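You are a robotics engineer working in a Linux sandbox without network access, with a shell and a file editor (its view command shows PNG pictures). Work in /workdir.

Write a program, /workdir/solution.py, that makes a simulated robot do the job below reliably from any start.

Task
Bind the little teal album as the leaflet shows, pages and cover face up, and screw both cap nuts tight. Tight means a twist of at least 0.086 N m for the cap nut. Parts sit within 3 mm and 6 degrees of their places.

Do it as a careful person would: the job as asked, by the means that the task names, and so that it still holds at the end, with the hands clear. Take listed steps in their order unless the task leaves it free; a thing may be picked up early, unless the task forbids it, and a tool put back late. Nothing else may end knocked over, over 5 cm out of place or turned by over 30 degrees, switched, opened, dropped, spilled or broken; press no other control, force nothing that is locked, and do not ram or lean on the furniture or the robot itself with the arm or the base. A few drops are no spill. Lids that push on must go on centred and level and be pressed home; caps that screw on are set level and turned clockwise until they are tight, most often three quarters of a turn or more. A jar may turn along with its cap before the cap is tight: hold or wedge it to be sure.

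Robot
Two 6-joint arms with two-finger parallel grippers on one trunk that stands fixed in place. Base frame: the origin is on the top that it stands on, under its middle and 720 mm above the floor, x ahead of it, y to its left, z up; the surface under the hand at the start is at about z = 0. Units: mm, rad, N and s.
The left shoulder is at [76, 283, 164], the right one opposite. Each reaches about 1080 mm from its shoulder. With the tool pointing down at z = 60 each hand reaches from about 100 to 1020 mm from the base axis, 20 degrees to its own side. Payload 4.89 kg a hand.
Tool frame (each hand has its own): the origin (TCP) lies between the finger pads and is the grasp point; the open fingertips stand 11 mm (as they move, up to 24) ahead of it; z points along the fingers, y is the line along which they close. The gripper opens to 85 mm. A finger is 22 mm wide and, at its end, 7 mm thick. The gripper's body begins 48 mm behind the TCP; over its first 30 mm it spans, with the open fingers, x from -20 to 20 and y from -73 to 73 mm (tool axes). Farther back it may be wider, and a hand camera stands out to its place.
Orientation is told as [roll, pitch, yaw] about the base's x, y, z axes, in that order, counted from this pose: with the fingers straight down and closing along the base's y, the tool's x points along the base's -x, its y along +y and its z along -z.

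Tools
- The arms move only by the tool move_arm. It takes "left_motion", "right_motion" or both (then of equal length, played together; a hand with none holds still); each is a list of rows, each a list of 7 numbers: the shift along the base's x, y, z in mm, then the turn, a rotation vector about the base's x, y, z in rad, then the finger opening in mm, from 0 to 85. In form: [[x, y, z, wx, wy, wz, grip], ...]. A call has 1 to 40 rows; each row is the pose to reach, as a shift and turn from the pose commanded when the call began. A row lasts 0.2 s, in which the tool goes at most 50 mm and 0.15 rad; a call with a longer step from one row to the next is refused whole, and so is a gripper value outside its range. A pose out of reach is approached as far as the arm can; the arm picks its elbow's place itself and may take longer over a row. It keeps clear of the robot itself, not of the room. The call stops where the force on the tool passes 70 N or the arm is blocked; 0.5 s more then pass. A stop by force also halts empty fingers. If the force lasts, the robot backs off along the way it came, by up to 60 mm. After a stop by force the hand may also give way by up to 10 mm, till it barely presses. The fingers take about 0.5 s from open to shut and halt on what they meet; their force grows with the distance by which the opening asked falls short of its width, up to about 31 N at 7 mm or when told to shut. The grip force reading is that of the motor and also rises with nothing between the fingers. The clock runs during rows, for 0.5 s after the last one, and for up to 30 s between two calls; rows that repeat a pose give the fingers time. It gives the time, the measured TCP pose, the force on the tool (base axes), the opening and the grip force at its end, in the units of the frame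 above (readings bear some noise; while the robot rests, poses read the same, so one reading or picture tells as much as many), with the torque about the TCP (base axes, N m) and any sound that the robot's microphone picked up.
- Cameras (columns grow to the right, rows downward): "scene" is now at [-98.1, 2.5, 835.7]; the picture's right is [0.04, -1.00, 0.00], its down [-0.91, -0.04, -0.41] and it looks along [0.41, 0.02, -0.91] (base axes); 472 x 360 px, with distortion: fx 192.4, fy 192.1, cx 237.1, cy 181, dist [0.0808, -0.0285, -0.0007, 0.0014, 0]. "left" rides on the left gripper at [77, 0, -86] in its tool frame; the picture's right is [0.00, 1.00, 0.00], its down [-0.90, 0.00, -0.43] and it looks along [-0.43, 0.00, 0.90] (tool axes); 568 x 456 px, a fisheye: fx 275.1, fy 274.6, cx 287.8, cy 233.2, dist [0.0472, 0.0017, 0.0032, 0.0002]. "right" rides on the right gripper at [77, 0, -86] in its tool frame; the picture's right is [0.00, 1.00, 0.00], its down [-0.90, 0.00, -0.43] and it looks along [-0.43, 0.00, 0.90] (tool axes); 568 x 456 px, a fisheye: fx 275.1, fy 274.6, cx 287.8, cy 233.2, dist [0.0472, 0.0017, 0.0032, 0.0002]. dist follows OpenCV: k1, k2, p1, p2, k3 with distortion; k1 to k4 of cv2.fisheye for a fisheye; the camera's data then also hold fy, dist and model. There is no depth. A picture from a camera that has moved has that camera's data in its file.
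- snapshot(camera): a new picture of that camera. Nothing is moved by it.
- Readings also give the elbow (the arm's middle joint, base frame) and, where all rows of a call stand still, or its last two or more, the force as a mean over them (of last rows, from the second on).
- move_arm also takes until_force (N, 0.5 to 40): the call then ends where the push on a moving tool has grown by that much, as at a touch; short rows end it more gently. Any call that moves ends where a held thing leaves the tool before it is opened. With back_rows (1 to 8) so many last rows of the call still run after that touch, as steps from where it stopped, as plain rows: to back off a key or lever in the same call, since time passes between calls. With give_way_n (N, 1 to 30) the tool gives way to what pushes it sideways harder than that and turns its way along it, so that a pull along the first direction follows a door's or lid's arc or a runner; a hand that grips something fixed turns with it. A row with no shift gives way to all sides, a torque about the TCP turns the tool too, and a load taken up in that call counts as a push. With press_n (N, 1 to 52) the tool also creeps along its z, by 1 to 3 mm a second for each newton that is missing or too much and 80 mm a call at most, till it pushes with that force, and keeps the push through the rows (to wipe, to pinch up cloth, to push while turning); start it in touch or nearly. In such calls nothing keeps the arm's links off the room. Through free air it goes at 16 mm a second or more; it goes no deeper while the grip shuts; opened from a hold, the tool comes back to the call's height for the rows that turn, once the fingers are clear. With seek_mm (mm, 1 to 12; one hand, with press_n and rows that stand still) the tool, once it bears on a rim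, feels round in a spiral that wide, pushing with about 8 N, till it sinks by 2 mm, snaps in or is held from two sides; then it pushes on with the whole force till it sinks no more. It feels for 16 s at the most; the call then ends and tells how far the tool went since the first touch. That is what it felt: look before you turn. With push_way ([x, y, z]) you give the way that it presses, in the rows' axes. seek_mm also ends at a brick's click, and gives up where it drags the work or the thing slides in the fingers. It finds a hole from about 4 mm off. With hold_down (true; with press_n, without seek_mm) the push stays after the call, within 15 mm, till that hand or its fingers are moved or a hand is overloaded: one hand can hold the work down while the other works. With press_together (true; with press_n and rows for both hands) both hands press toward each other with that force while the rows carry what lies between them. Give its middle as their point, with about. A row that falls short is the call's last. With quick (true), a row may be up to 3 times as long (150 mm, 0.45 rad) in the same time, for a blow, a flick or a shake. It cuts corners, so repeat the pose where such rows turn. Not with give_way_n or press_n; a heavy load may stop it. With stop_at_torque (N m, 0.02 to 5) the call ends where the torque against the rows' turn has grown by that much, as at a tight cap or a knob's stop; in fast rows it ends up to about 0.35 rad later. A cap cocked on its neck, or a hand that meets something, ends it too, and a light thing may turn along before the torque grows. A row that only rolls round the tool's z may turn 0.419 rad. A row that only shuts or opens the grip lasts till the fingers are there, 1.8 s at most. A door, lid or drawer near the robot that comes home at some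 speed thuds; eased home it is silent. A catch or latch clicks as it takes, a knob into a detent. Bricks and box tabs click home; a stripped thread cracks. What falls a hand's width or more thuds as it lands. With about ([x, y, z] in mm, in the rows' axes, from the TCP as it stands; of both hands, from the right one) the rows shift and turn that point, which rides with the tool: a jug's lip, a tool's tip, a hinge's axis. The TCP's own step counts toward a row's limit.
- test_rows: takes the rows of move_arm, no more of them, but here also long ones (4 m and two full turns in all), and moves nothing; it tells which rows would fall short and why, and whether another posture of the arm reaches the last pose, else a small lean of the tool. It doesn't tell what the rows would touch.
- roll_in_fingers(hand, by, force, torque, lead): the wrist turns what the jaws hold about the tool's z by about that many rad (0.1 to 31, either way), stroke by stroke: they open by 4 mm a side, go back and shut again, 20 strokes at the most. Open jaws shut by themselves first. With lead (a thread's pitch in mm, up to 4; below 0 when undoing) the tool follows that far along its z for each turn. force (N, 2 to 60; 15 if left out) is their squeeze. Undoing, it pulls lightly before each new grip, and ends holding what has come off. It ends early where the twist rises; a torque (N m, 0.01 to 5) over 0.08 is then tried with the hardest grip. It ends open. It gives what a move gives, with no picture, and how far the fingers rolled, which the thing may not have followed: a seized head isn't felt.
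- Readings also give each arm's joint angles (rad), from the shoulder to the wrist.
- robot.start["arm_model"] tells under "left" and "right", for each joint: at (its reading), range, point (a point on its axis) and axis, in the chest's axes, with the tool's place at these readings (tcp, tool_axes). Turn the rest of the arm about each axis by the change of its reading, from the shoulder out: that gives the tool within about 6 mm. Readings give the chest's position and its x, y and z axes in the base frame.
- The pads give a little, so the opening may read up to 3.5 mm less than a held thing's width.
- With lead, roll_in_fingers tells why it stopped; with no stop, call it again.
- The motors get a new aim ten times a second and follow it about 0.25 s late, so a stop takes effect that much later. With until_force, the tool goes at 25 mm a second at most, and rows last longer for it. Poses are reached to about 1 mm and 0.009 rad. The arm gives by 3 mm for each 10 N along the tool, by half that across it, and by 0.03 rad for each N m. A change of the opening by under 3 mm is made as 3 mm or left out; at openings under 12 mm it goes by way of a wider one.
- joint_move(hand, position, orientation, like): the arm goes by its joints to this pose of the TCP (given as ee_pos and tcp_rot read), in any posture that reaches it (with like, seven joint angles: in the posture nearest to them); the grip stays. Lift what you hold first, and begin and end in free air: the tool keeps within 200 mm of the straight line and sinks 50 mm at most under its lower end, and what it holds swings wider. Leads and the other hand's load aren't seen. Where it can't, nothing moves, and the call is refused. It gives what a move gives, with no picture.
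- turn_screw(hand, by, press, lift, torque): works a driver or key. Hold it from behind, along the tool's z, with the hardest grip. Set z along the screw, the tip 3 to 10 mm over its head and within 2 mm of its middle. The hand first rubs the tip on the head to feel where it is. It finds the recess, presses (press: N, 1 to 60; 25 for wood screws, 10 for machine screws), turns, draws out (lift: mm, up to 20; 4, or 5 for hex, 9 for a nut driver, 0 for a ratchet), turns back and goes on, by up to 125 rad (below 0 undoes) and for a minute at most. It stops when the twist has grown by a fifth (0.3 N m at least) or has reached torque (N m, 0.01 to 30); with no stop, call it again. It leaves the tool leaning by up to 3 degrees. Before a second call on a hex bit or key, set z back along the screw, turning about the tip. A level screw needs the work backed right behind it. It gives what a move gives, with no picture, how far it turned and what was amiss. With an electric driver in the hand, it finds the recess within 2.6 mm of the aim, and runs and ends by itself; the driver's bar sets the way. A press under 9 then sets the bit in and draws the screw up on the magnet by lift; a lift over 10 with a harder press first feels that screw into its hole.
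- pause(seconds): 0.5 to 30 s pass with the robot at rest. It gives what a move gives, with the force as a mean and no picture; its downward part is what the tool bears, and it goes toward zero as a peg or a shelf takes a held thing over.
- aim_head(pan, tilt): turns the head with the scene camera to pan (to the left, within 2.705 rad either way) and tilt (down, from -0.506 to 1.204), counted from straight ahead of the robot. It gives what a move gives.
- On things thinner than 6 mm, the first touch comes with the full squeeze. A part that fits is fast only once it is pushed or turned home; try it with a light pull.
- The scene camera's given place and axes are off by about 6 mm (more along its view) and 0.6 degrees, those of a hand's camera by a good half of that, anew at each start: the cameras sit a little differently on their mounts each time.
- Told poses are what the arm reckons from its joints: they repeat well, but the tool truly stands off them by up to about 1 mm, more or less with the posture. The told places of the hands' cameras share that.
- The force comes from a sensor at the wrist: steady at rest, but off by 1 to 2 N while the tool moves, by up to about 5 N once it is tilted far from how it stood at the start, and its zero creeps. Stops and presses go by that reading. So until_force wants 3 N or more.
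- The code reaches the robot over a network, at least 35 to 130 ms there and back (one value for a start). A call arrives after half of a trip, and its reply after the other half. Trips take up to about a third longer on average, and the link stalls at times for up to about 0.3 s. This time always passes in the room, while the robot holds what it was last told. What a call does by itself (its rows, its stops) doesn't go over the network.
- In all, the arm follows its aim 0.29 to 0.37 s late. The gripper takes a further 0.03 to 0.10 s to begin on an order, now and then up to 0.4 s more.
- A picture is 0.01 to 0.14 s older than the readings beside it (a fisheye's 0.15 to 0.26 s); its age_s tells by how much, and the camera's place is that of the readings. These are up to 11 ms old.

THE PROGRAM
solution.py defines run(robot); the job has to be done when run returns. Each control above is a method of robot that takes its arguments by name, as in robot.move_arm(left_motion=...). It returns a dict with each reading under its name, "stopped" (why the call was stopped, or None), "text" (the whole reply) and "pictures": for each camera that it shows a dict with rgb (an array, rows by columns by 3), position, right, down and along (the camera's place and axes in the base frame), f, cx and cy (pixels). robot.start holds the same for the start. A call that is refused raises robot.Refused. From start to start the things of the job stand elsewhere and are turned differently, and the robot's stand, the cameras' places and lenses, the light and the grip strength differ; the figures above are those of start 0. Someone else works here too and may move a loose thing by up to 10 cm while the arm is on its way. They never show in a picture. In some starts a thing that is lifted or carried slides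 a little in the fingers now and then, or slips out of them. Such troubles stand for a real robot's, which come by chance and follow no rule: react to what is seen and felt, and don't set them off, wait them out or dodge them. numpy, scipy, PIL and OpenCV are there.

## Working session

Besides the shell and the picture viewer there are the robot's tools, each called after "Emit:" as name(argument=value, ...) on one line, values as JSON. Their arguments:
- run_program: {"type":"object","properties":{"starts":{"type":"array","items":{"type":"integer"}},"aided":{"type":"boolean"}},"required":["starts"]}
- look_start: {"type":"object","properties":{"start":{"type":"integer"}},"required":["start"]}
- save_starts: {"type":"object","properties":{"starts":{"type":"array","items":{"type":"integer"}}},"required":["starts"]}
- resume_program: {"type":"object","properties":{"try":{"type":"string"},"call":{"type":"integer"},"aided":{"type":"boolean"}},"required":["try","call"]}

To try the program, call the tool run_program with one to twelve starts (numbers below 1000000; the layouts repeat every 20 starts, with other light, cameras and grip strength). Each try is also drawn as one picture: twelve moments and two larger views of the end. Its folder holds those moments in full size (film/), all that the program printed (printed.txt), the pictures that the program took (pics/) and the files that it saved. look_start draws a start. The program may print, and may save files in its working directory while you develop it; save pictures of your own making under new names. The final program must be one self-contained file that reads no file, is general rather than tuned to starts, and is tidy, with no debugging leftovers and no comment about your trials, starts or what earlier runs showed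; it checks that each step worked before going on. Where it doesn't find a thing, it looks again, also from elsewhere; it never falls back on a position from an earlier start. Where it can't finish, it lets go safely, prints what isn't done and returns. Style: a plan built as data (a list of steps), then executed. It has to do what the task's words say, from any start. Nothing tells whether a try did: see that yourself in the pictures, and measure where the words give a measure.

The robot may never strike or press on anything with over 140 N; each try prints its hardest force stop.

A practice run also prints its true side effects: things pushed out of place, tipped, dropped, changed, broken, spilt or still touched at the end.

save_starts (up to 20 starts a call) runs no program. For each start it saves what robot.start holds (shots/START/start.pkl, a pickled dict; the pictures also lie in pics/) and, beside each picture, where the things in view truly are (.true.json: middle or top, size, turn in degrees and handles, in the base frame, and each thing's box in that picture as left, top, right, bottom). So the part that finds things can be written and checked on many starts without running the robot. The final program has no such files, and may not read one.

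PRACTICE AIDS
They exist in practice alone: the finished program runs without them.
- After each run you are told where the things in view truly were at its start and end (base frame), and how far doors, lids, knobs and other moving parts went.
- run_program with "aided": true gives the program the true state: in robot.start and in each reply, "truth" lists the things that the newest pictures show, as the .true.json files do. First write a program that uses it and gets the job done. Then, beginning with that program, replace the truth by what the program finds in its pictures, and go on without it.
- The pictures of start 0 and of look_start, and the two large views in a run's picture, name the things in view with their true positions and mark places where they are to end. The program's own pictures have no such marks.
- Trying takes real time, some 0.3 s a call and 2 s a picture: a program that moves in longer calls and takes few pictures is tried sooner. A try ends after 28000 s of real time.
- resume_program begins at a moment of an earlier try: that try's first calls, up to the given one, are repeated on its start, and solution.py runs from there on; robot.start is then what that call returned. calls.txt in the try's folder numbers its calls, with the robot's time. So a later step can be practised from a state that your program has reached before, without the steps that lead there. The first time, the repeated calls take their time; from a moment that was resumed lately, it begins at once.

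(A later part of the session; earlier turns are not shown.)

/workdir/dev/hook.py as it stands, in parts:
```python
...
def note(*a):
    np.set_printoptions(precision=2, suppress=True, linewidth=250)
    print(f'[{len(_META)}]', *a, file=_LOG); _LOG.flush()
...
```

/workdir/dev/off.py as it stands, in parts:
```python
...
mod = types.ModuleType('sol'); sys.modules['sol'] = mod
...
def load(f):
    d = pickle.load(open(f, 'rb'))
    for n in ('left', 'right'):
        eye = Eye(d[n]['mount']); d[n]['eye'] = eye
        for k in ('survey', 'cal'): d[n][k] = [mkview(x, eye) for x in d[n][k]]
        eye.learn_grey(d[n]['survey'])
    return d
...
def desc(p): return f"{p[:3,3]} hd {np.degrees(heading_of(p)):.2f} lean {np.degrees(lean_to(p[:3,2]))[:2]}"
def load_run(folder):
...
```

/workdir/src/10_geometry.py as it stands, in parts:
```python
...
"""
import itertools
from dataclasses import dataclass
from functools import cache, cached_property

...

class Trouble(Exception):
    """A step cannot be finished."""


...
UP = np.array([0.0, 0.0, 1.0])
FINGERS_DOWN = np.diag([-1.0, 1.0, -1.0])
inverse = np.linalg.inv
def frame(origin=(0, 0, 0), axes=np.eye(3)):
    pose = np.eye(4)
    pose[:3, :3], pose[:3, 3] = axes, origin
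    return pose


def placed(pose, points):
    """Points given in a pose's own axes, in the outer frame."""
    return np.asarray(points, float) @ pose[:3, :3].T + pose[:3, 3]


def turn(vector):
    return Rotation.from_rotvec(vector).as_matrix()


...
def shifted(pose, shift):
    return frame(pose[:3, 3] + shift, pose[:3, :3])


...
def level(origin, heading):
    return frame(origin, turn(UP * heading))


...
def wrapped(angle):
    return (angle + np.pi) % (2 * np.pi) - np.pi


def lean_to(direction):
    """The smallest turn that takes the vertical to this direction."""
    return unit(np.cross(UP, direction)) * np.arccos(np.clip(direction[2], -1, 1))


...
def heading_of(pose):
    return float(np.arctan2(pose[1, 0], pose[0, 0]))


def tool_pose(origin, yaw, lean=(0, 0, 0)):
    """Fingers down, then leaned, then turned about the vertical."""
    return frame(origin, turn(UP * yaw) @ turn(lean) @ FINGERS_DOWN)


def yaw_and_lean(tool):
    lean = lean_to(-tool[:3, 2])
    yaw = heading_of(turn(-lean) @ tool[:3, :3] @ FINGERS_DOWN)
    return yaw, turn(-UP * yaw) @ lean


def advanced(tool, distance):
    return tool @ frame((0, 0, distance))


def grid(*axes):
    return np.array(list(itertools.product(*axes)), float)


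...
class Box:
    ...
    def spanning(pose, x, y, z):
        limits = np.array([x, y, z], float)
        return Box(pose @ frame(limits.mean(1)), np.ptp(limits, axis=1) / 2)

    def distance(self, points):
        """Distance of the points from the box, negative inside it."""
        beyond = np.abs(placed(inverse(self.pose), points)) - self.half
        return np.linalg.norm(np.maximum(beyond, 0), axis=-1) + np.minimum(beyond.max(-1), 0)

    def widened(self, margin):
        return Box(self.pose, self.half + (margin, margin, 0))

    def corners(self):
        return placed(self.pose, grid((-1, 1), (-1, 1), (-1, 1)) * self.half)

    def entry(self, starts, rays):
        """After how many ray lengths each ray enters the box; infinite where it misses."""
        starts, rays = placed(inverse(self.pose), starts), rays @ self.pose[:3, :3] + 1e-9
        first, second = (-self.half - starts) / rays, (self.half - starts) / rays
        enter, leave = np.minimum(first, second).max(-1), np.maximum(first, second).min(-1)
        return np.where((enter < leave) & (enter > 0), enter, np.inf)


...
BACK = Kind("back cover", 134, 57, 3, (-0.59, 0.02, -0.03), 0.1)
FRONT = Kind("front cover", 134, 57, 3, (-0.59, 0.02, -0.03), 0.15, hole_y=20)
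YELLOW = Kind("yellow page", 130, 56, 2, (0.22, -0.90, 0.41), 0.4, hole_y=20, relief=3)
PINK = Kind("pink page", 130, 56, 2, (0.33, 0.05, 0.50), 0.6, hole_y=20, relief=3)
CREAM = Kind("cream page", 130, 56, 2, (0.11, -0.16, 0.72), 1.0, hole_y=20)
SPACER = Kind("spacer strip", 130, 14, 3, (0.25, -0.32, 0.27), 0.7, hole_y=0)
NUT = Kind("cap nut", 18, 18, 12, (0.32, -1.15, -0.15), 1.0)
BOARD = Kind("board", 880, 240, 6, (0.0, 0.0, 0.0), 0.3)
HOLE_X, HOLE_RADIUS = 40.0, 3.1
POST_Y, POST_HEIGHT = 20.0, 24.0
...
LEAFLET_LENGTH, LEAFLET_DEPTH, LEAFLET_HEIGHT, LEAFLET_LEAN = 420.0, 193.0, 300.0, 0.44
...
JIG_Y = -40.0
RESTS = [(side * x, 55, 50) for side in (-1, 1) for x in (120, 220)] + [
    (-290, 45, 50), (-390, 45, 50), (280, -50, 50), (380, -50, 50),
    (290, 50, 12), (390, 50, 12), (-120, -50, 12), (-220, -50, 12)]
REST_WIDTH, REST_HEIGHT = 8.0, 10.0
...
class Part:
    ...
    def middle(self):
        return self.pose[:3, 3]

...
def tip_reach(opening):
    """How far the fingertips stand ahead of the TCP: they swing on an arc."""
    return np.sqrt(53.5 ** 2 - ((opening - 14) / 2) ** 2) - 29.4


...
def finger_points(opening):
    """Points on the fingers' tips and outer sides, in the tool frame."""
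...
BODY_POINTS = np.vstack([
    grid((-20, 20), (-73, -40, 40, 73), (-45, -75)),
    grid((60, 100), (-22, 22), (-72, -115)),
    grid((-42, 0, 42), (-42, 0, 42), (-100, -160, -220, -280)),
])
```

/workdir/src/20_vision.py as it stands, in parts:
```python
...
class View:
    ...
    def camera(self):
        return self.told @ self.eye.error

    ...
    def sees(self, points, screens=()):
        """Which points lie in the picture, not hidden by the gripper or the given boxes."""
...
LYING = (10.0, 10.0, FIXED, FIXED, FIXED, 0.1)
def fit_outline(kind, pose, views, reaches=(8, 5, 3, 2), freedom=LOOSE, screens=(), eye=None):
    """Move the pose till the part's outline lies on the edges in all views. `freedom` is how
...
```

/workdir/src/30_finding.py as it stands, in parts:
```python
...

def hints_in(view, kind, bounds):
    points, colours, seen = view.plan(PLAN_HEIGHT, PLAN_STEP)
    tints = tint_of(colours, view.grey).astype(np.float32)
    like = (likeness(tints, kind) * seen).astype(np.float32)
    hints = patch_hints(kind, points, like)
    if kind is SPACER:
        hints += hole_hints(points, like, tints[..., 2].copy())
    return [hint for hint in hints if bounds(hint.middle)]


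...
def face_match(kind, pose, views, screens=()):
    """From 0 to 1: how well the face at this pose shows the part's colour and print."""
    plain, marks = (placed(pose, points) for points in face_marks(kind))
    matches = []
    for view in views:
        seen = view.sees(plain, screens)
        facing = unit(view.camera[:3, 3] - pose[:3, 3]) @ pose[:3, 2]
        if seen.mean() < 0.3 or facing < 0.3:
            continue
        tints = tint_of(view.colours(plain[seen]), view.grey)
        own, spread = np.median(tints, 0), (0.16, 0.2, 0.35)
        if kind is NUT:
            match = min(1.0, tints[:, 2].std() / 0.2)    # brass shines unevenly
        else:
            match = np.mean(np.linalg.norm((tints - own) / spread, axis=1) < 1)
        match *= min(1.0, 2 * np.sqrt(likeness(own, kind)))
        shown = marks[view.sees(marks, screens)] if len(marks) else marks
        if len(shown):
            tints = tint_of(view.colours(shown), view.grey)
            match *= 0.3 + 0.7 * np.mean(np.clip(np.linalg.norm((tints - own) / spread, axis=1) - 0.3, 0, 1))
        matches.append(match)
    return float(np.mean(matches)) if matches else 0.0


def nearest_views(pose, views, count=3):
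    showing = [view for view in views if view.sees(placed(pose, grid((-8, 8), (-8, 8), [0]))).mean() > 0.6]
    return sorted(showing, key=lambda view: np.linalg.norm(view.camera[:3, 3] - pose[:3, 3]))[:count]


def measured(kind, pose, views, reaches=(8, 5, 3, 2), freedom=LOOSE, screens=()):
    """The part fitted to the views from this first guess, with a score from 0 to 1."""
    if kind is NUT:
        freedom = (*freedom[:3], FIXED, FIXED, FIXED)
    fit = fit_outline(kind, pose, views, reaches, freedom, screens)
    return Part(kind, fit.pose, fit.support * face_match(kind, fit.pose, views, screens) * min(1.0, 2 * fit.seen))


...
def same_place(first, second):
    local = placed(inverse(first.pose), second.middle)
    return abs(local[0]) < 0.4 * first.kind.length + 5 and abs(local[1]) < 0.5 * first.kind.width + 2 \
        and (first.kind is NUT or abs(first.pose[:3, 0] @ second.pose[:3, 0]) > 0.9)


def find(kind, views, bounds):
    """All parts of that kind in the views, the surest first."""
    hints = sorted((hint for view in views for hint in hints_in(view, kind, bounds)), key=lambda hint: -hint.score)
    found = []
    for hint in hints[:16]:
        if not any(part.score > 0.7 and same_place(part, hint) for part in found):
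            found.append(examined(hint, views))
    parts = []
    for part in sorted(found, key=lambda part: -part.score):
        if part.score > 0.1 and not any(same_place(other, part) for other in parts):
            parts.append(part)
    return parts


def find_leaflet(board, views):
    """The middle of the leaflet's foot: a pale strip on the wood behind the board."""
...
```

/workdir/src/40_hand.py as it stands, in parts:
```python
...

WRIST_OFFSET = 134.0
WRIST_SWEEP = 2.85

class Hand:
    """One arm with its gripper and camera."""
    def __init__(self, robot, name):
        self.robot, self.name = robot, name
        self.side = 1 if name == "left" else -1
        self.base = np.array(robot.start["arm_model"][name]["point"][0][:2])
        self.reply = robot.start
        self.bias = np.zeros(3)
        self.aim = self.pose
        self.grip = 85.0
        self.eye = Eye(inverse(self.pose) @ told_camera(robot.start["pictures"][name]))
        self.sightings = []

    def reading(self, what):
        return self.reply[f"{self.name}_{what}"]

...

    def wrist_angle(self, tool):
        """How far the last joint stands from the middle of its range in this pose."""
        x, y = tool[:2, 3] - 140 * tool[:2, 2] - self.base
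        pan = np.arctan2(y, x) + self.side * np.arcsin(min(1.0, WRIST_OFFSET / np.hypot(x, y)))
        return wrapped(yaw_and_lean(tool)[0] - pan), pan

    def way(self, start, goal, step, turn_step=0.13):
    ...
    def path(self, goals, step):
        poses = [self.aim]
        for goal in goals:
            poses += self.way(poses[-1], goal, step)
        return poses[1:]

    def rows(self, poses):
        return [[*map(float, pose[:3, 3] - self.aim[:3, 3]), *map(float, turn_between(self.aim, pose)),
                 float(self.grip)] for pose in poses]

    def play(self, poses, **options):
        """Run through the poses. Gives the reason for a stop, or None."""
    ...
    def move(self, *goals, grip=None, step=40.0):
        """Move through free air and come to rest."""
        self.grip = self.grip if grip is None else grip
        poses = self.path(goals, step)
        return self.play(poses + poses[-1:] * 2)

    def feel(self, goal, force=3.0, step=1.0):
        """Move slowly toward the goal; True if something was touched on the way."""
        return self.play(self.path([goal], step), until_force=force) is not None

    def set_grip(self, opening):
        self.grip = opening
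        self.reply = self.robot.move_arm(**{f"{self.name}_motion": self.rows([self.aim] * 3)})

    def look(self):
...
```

```bash
cd /workdir && python3 - <<'EOF'
s=open('src/30_finding.py').read()
s=s.replace('''            match = min(1.0, tints[:, 2].std() / 0.2)    # brass shines unevenly
''','''            shine = np.ptp(np.percentile(tints[:, 2], (20, 80)))
            match = min(1.0, shine / 0.35) * min(1.0, 1.2 * np.mean(tints[:, 1] < 0.5 * own[1]))
''')
s=s.replace("def hints_in(view, kind, bounds):","def hints_in(view, kind):").replace("    return [hint for hint in hints if bounds(hint.middle)]","    return hints")
s=s.replace("def find(kind, views, bounds):","def find(kind, views):").replace("hints_in(view, kind, bounds)","hints_in(view, kind)")
open('src/30_finding.py','w').write(s)
s=open('src/40_hand.py').read()
s=s.replace("WRIST_OFFSET = 134.0\n","WRIST_BEHIND, WRIST_OFFSET, WRIST_NEAREST = 242.0, 134.0, 232.0\n")
s=s.replace('''        self.sightings = []
''','''        self.sightings = []
        self.jig = None     # the back cover's pose, as this hand measures it
        self.load = None    # the part in the fingers, with its pose in the tool frame
''')
s=s.replace('''    def wrist_angle(self, tool):
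        """How far the last joint stands from the middle of its range in this pose."""
        x, y = tool[:2, 3] - 140 * tool[:2, 2] - self.base
        pan = np.arctan2(y, x) + self.side * np.arcsin(min(1.0, WRIST_OFFSET / np.hypot(x, y)))
        return wrapped(yaw_and_lean(tool)[0] - pan), pan
''','''    def wrist_place(self, tool):
        return tool[:2, 3] - WRIST_BEHIND * tool[:2, 2] - self.base

    def wrist_angle(self, tool):
        """How far the last joint stands from the middle of its range, and the arm's pan."""
        x, y = self.wrist_place(tool)
        pan = np.arctan2(y, x) + self.side * np.arcsin(min(1.0, WRIST_OFFSET / np.hypot(x, y)))
        return wrapped(yaw_and_lean(tool)[0] - pan), pan

    def reaches(self, tool, spare=0.0):
        return np.hypot(*self.wrist_place(tool)) > WRIST_NEAREST + spare \\
            and abs(self.wrist_angle(tool)[0]) < WRIST_SWEEP - 0.03 * spare

    def hull(self, tool, opening=None):
        """Points round the gripper, the camera and the load, with the tool at this pose."""
        points = [finger_points(self.grip if opening is None else opening), BODY_POINTS]
        return placed(tool, np.vstack(points + ([self.load.box().corners()] if self.load else [])))
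''')
s=s.replace('''        poses = self.path(goals, step)
        return self.play(poses + poses[-1:] * 2)
''','''        poses = self.path(goals, step)
        stopped = self.play(poses + poses[-1:] * 2)
        if stopped:
            raise Mishap(f"the {self.name} hand was stopped: {stopped}")
''')
s=s.replace('''        return self.play(self.path([goal], step), until_force=force) is not None
''','''        stopped = self.play(self.path([goal], step), until_force=force)
        note("feel", stopped and stopped[:70], desc(self.pose), self.reading("force"))  #DEV
        return stopped is not None
''')
s=s.replace('''    def set_grip(self, opening):
        self.grip = opening
        self.reply = self.robot.move_arm(**{f"{self.name}_motion": self.rows([self.aim] * 3)})
''','''    def set_grip(self, opening, back_off=0.0):
        self.grip = opening
        self.play([advanced(self.aim, -back_off)] * 4)

    @property
    def holding(self):
        return self.load is not None and self.opening > self.grip + 1.2
''')
open('src/40_hand.py','w').write(s)
s=open('src/10_geometry.py').read()
s=s.replace('''class Trouble(Exception):
    """A step cannot be finished."""
''','''class Mishap(Exception):
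    """Something went amiss that another try may put right."""
''')
s=s.replace("import itertools\n","import itertools\nfrom collections import Counter\n")
open('src/10_geometry.py','w').write(s)
EOF
cat > src/50_bench.py <<'EOF'
# ---------------------------------------------------------------- the bench

SURE, PLAUSIBLE = 0.48, 0.33
CARRY_HEIGHT = 46.0


class Bench:
    """What is known of the table: the board, the leaflet, the album and the loose parts."""

    def __init__(self, board, leaflet, wanted):
        self.board, self.wanted = board, Counter(wanted)
        self.jig = board @ frame((0, JIG_Y, BACK.thickness))
        self.bound, self.loose = [], []
        self.height = self.crest = 0.0    # of the stack's top face and of its photos, over the back cover
        self.floors = [Box.spanning(board, (-900, 900), (-900, 900), (-50, -BOARD.thickness)),
                       Part(BOARD, board).box()]
        self.rests = [Box.spanning(board @ frame((x, y, 0)), (-REST_WIDTH / 2, REST_WIDTH / 2),
                                   (-length / 2, length / 2), (0, REST_HEIGHT)) for x, y, length in RESTS]
        self.leaflet = Box.spanning(leaflet @ frame(axes=turn((-LEAFLET_LEAN, 0, 0))),
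                                    (-LEAFLET_LENGTH / 2, LEAFLET_LENGTH / 2), (0, LEAFLET_DEPTH), (0, LEAFLET_HEIGHT))

    def obstacles(self, without=()):
        """Boxes round all that stands or lies on the board."""
        album = [Box.spanning(self.jig, (-75, 75), (-36.5, 36.5), (-BACK.thickness, 0.3)),
                 Box.spanning(self.jig, (-67, 67), (-28.5, 28.5), (-BACK.thickness, self.crest))]
        album += [Box.spanning(self.jig @ frame((x, POST_Y, 0)), (-2.5, 2.5), (-2.5, 2.5), (0, POST_HEIGHT))
                  for x in (-HOLE_X, HOLE_X)]
        return self.rests + album + [part.box() for part in self.bound + self.loose if part not in without]

    def bind(self, part):
        self.bound.append(part)
        self.wanted[part.kind] -= 1
        if part.kind is not NUT:
            self.height += part.kind.thickness
            self.crest = max(self.crest, self.height + part.kind.relief)

    def lying(self, kind):
        return [part for part in self.loose if part.kind is kind]

    def refresh(self, views):
        """Drop the loose parts that these views show to be gone, and add the missing ones."""
        for part in list(self.loose):
            points = part.box().corners()
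            showing = [view for view in nearest_views(part.pose, views)
                       if view.sees(points, [self.leaflet]).mean() > 0.7
                       and np.linalg.norm(view.camera[:2, 3] - part.middle[:2]) < 0.9 * view.camera[2, 3]]
            if showing:
                now = measured(part.kind, part.pose, showing)
                if now.score < PLAUSIBLE:
                    note("gone", part.kind.name, desc(part.pose), round(now.score, 2))  #DEV
                    self.loose.remove(part)
                elif apart(now, part) > 3:
                    note("shifted", part.kind.name, desc(part.pose), "to", desc(now.pose), round(now.score, 2))  #DEV
                    part.pose = now.pose
        for kind, count in self.wanted.items():
            if len(self.lying(kind)) < count:
                for part in find(kind, views):
                    known = any(other.kind is kind and same_place(other, part) for other in self.loose) \
                        or any(other.kind is kind and apart(other, part) < 3.5 for other in self.bound)
                    if part.score > SURE and not known and len(self.lying(kind)) < count:
                        note("found", kind.name, desc(part.pose), round(part.score, 2))  #DEV
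                        self.loose.append(part)

    def lying_on(self, part):
        """The loose parts that would be lifted along with this one."""
        above = []
        for other in self.loose:
            box = other.box()
            underside = placed(box.pose, grid(np.linspace(-1, 1, 27), np.linspace(-1, 1, 9), [-1]) * box.half)
            x, y, z = placed(inverse(part.pose), underside).T
            over = (np.abs(x) < part.kind.length / 2) & (np.abs(y) < part.kind.width / 2)
            if other is not part and over.any() and np.median(z[over]) > -0.5 * part.kind.thickness - 0.5:
                above.append(other)
        return above

    def stands_level(self, nut):
        """Whether a nut stands squarely on the board or the table, leaning on nothing."""
        angles = np.arange(12) * np.pi / 6
        rim = nut.middle + np.stack([7.5 * np.cos(angles), 7.5 * np.sin(angles), np.full(12, 1.5 - NUT.thickness)], 1)
        drop = np.min([box.entry(rim, -UP) for box in self.floors], 0)
        return np.abs(drop - 1.5).max() < 1.3 and all(box.distance(rim).min() > 1 for box in self.obstacles([nut]))

    def allows(self, hand, tool, opening=None, spare=0.0):
        """Whether the hand can stand at this pose, clear of the leaflet."""
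        return hand.reaches(tool, spare) and self.leaflet.distance(hand.hull(tool, opening)).min() > 4 + spare

    def route(self, hand, goal):
        """Poses that lead to the goal, over what lies on the table and round the leaflet."""
        start, end = (shifted(pose, UP * max(0.0, CARRY_HEIGHT - hand.hull(pose)[:, 2].min()))
                      for pose in (hand.aim, goal))
        ways = [[]]
        for x, y in (end[:2, 3], start[:2, 3], self.jig[:2, 3], (self.jig[0, 3] + 30, 200 * hand.side)):
            spot = (x, y, max(start[2, 3], end[2, 3]))
            ways.append([frame(spot, start[:3, :3]), frame(spot, end[:3, :3])])
        for way in ways:
            poses = hand.path([start, *way, end], 20.0)
            if all(self.allows(hand, pose, spare=-2.5) for pose in poses[2:]):
                return [start, *way, end, goal]
        raise Mishap(f"the {hand.name} hand finds no clear way")

    def free_places(self, hand, kind, near):
        """Poses at which a part could lie flat on the board with room for the fingers, nearest first."""
        obstacles = self.obstacles()
        along, across = (26, 26) if kind is NUT else (kind.length / 2 + 6, kind.width / 2 + 16)
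        patch = grid(np.linspace(-along, along, 21), np.linspace(-across, across, 13), [2 - kind.thickness])
        spots = placed(self.board, grid(np.arange(-400, 401, 20), np.arange(-90, 91, 15), [kind.thickness]))
        for spot in sorted(spots, key=lambda spot: np.linalg.norm(spot[:2] - near[:2, 3])):
            for heading in heading_of(self.board) + np.arange(4) * np.pi / 2:
                points = placed(level(spot, heading), patch)
                if np.hypot(*(spot[:2] - hand.base)) > WRIST_NEAREST + 30 \
                        and self.floors[1].distance(points - 3 * UP).max() < 3 \
                        and all(box.distance(points).min() > 3 and np.isinf(box.entry(points, UP)).all()
                                for box in obstacles if box.distance(spot) < 110):
                    yield level(spot, heading)


def apart(first, second):
    """How far two poses of a part lie apart, at its middle or at its ends."""
    reach = 0 if first.kind is NUT else first.kind.length / 2
    ends = [placed(part.pose, grid((-reach, reach), [0], [0])) for part in (first, second)]
    return min(np.linalg.norm(ends[0] - other, axis=1).max() for other in (ends[1], ends[1][::-1]))


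# ---------------------------------------------------------------- choosing a grasp

OVERHANG = 2.0
MOST_OVERHANG = 8.0


@dataclass
class Grasp:
    """The tool's pose for shutting the fingers across a part, and their opening before."""
    tool: np.ndarray
    opening: float
    grounded: bool    # the fingertips have to go down to the floor
    cost: float


def overhang(kind, held):
    """How far the fingers reach below a part that has this pose in the tool frame."""
    return -placed(inverse(held), finger_points(kind.width))[:, 2].min() - kind.thickness


def stances(part):
    """Ways to set the fingers across a part: their axes, the offset along it, and a cost."""
    if part.kind is NUT:
        for yaw, pitch in grid(np.arange(24) * np.pi / 12, (0, -0.15, 0.15, -0.3, 0.3, -0.45, 0.45)):
            yield tool_pose((0, 0, 0), yaw, (0, pitch, 0))[:3, :3], 0.0, 2 * abs(pitch) + (pitch != 0)
        return
    roll = np.arctan2(part.pose[2, 1], part.pose[2, 2])
    askew = [roll] if abs(roll) > 0.5 else [0.0] if abs(roll) < 0.03 else roll * np.array([0, 0.35, 0.7, 1])
    for flip, off_roll, pitch, offset in grid((0, np.pi), askew, (0, -0.12, 0.12, -0.24, 0.24, -0.36, 0.36, -0.48, 0.48),
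                                              (0, -8, 8, -16, 16, -25, 25, -35, 35)):
        axes = part.pose[:3, :3] @ turn((-off_roll, 0, 0)) @ turn((0, pitch, 0)) @ turn(UP * flip) @ FINGERS_DOWN
        yield axes, offset, 2.5 * abs(pitch) + 2 * abs(off_roll) + 0.012 * abs(offset)


def grasp_at(part, axes, offset, opening, floors, obstacles):
    """The grasp with the fingers sunk as deep round the part as is useful and possible."""
    kind, tip = part.kind, tip_reach(part.kind.width)
    tool = advanced(frame(placed(part.pose, (offset, 0, -kind.thickness / 2)), axes), -tip)
    if kind is NUT:
        useful, sides = 3.0, grid([0], [0], np.linspace(-8.5, -3, 8))
    else:
        useful = kind.width / 2 * abs(axes[:, 2] @ part.pose[:3, 1]) + kind.thickness / 2 + OVERHANG
        sides = grid(offset + np.linspace(-9, 9, 7), [0], np.array([-0.3, -0.55, -0.8]) * kind.thickness)
    sweep = [finger_points(width) for width in (kind.width, opening)]
    starts = placed(advanced(tool, -100), np.vstack([*sweep, BODY_POINTS]))
    to_floor, to_obstacle = (min((box.entry(starts, axes[:, 2]).min() for box in boxes), default=np.inf) - 100
                             for boxes in (floors, obstacles))
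    grounded = kind is not NUT and to_floor < min(useful - 0.5, to_obstacle - 1.2)
    tool = advanced(tool, to_floor if grounded else min(useful, to_floor - 0.6, to_obstacle - 0.8))
    bite = 1.0
    for side in ((0,) if kind is NUT else (-1, 1)):
        z = placed(inverse(tool) @ part.pose, sides + (0, side * kind.width / 2, 0))[:, 2]
        bite = min(bite, np.mean((z < tip) & (z > tip - 34)))
    if bite < 0.3:
        return None
    cost = 3 * (1 - bite) + 0.3 * grounded + 0.3 * (opening < kind.width + 7) + 0.03 * (useful - min(useful, to_obstacle))
    return Grasp(tool, opening, grounded, cost + (overhang(kind, inverse(tool) @ part.pose) > MOST_OVERHANG - 1))


def grasps(bench, hand, part, without=()):
    """The feasible grasps, best first."""
    near = [box for box in bench.obstacles([part, *without]) if box.distance(part.middle) < 130]
    floors = [bench.floors[0], bench.floors[1].widened(1.0)]
    found = []
    for axes, offset, cost in sorted(stances(part), key=lambda stance: stance[2]):
        if len(found) >= 12 and cost > min(grasp.cost for grasp in found) + 0.4:
            break
        for spare, margin in ((8.0, 3.0), (8.0, 1.5), (4.5, 1.0)):
            grasp = grasp_at(part, axes, offset, part.kind.width + spare, floors, [box.widened(margin) for box in near])
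            if grasp and all(bench.allows(hand, advanced(grasp.tool, -back), grasp.opening, 1.0) for back in (0, 60)):
                grasp.cost += cost + 0.1 * (3 - margin) + 0.04 * abs(hand.wrist_angle(grasp.tool)[0]) \
                    + 0.15 * (not bench.allows(hand, grasp.tool, grasp.opening, 7.0))
                found.append(grasp)
    return sorted(found, key=lambda grasp: grasp.cost)


EOF
cat > dev/t8.py <<'EOF'
from off import *
mod.note=lambda *a:None; mod.desc=desc
class R: pass
def mkhand(n,eye):
    h=Hand.__new__(Hand); h.name=n; h.side=1 if n=='left' else -1; h.base=np.array([60,420*h.side]); h.grip=85.; h.load=None; h.eye=eye
    return h
def bench_of(s):
    V,ex=load_run(glob.glob(f'/workdir/runs/01[23]_start{s}')[0])
    for n,b in (('left',0),('right',7)):
        ex[n]=fit_outline(BACK,ex[n],V[b:b+7],(4,3,2,2),LYING,eye=V[b].eye).pose
    H=[mkhand('left',V[0].eye),mkhand('right',V[7].eye)]
    V=[V[i] for i in (0,1,2,7,8,9)]
    f=fit_outline(BOARD,ex['left']@frame((0,40,-3)),V,(8,5,3,2),LYING)
    B=Bench(f.pose,find_leaflet(f.pose,V),[YELLOW,SPACER,PINK,SPACER,CREAM,FRONT,NUT,NUT]); B.refresh(V)
    return B,H
if __name__=='__main__':
  for s in map(int,sys.argv[1:]):
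    B,H=bench_of(s); o=[]; t0=time.time()
    for kind in [YELLOW,SPACER,PINK,SPACER,CREAM,FRONT,NUT,NUT]:
        res=[]
        for p in B.lying(kind):
            h=H[0] if p.middle[1]>0 else H[1]
            g=grasps(B,h,p); res.append((g[0].cost if g else 99,p,g))
        if not res: o.append('MISSING '+kind.name); continue
        c,p,g=min(res,key=lambda r:r[0]+10*len(B.lying_on(r[1])))
        t=f"{kind.name[:2]}"
        if g:
            G=g[0]; held=inverse(G.tool)@p.pose; loc=placed(inverse(p.pose),advanced(G.tool,tip_reach(kind.width))[:3,3])
            t+=f" {c:.1f}"
            if c>0.6: t+=f"(dx{loc[0]:.0f} mis{np.degrees(lean_to(-held[:3,2]))[:2].round(0)} oh{overhang(kind,held):.0f} op{G.opening-kind.width:.0f} r{np.degrees(np.arctan2(p.pose[2,1],p.pose[2,2])):.0f})"
            if G.grounded: t+='G'
        else: t+=' NONE'
        if B.lying_on(p): t+=' under '+B.lying_on(p)[0].kind.name
        if kind is NUT and not B.stands_level(p): t+=' TILT'
        o.append(t); B.loose.remove(p)
    print(s,' | '.join(o),f'{time.time()-t0:.0f}s',flush=True)
EOF
cd dev; (OMP_NUM_THREADS=1 python3 t8.py $(seq 0 9) > /tmp/a.txt 2>&1 & OMP_NUM_THREADS=1 python3 t8.py $(seq 10 19) > /tmp/b.txt 2>&1; wait; cat /tmp/a.txt /tmp/b.txt)
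```

```text
0 ye 0.2 | sp 0.1 | pi 1.0(dx-24 mis[  2. -14.] oh7 op8 r6) | sp 0.3G | cr 0.1 | fr 1.0(dx-24 mis[ -0. -14.] oh5 op8 r-0) | ca 0.0 | ca 0.0 1s
1 ye 0.0 | sp 0.4G | pi 0.0 | sp 0.5G | cr 1.5(dx0 mis[-6.  0.] oh6 op8 r-17)G | fr 0.6 | ca 0.0 | ca 0.8(dx0 mis[-0.  0.] oh-5 op8 r0) TILT 3s
2 ye 0.0 | sp 0.0 | pi 0.4 | sp 0.8(dx35 mis[ 0. -0.] oh-0 op8 r1)G | cr 0.0 | fr 0.6 | ca 0.0 | ca 0.0 1s
3 ye 0.5G | sp 0.0 | pi 0.2 | sp 0.8(dx35 mis[-0. -0.] oh0 op8 r3)G | cr 0.0 | fr 0.6 | ca 0.0 TILT | ca 0.0 TILT 3s
4 ye 0.1 | sp 0.3 | pi 0.0 | sp 0.4G | cr 0.1 | fr 0.5 | ca 0.0 | ca 0.0 TILT 1s
5 ye 0.1 | sp 0.0 | pi 0.1 | sp 0.3G | cr 0.1 | fr 0.5 | ca 0.0 | ca 0.0 1s
6 ye 0.1 | sp 0.0 | pi 0.1 | sp 0.3G | cr 0.0 | fr 0.6 | ca 0.0 | ca 0.0 1s
7 ye 0.0 | sp 0.3G | pi 0.0 | sp 0.4G | cr 0.3G | fr 0.6 | ca 0.0 TILT | ca 1.1(dx0 mis[-0.  0.] oh-5 op8 r-0) TILT 4s
8 ye 0.0 | sp 0.1 | pi 0.2 | sp 0.4G | cr 0.0 | fr 0.7(dx-16 mis[0. 7.] oh3 op8 r1) | ca 0.0 TILT | ca 1.9(dx0 mis[0. 0.] oh-7 op8 r-0) 1s
9 ye 0.0 | sp 0.2 | pi 0.3G | sp 0.4G | cr 0.1 | fr 0.1 | ca 0.0 TILT | ca 0.0 1s
10 ye 0.5G | sp 0.1 | pi 0.3G | sp 0.2 | cr 0.0 | fr 0.6 | ca 0.0 TILT | ca 0.0 TILT 2s
11 ye 0.5G | sp 0.0 | pi 0.4G | sp 0.0 | cr 0.1 | fr 0.6 | ca 0.0 | ca 0.0 TILT 1s
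12 ye 0.1 | sp 0.1 | pi 0.0 | sp 1.3(dx0 mis[-0. -0.] oh-1 op8 r3)G | cr 0.1 | fr 0.5 | ca 0.0 TILT | ca 0.0 2s
13 ye 0.0 | sp 0.1 | pi 0.2 | sp 0.3G | cr 0.0 | fr 0.6 | ca 0.0 TILT | ca 1.7(dx-0 mis[ 0. -9.] oh-2 op8 r-0) TILT 2s
14 ye 0.1 | sp 0.0 | pi 0.3G | sp 0.3G | cr 0.0 | fr 0.6 | ca 0.0 TILT | MISSING cap nut 1s
15 ye 0.8(dx-25 mis[-5.  0.] oh5 op8 r14)G | sp 0.1 | pi 0.3G | sp 0.4 | cr 0.0 | fr 0.1 | ca 0.0 | ca 0.0 TILT 2s
16 ye 0.1 | sp 0.2 | pi 0.3 | sp 0.2 | cr 0.0 | fr 1.1(dx1 mis[ -0. -21.] oh6 op8 r0) | ca 0.0 | ca 0.0 2s
17 ye 0.0 | sp 0.6(dx-25 mis[-0. -0.] oh-0 op8 r-2)G | pi 0.0 | sp 0.9(dx-35 mis[-5.  0.] oh2 op8 r-13)G | cr 0.1 | fr 0.7(dx-16 mis[-0.  7.] oh3 op8 r1) | ca 0.0 TILT | ca 0.0 TILT 2s
18 ye 0.0 | sp 0.0 | pi 0.0 | sp 0.2 | cr 0.0 | fr 0.5 | ca 0.0 | ca 0.0 1s
19 ye 0.0 | sp 0.3G | pi 0.1 | sp 5.5(dx35 mis[-49.   0.] oh12 op8 r49)G | cr 0.3 | fr 0.6 | ca 0.0 TILT | ca 2.8(dx0 mis[ 0. -9.] oh-5 op8 r-0) TILT 1s
```

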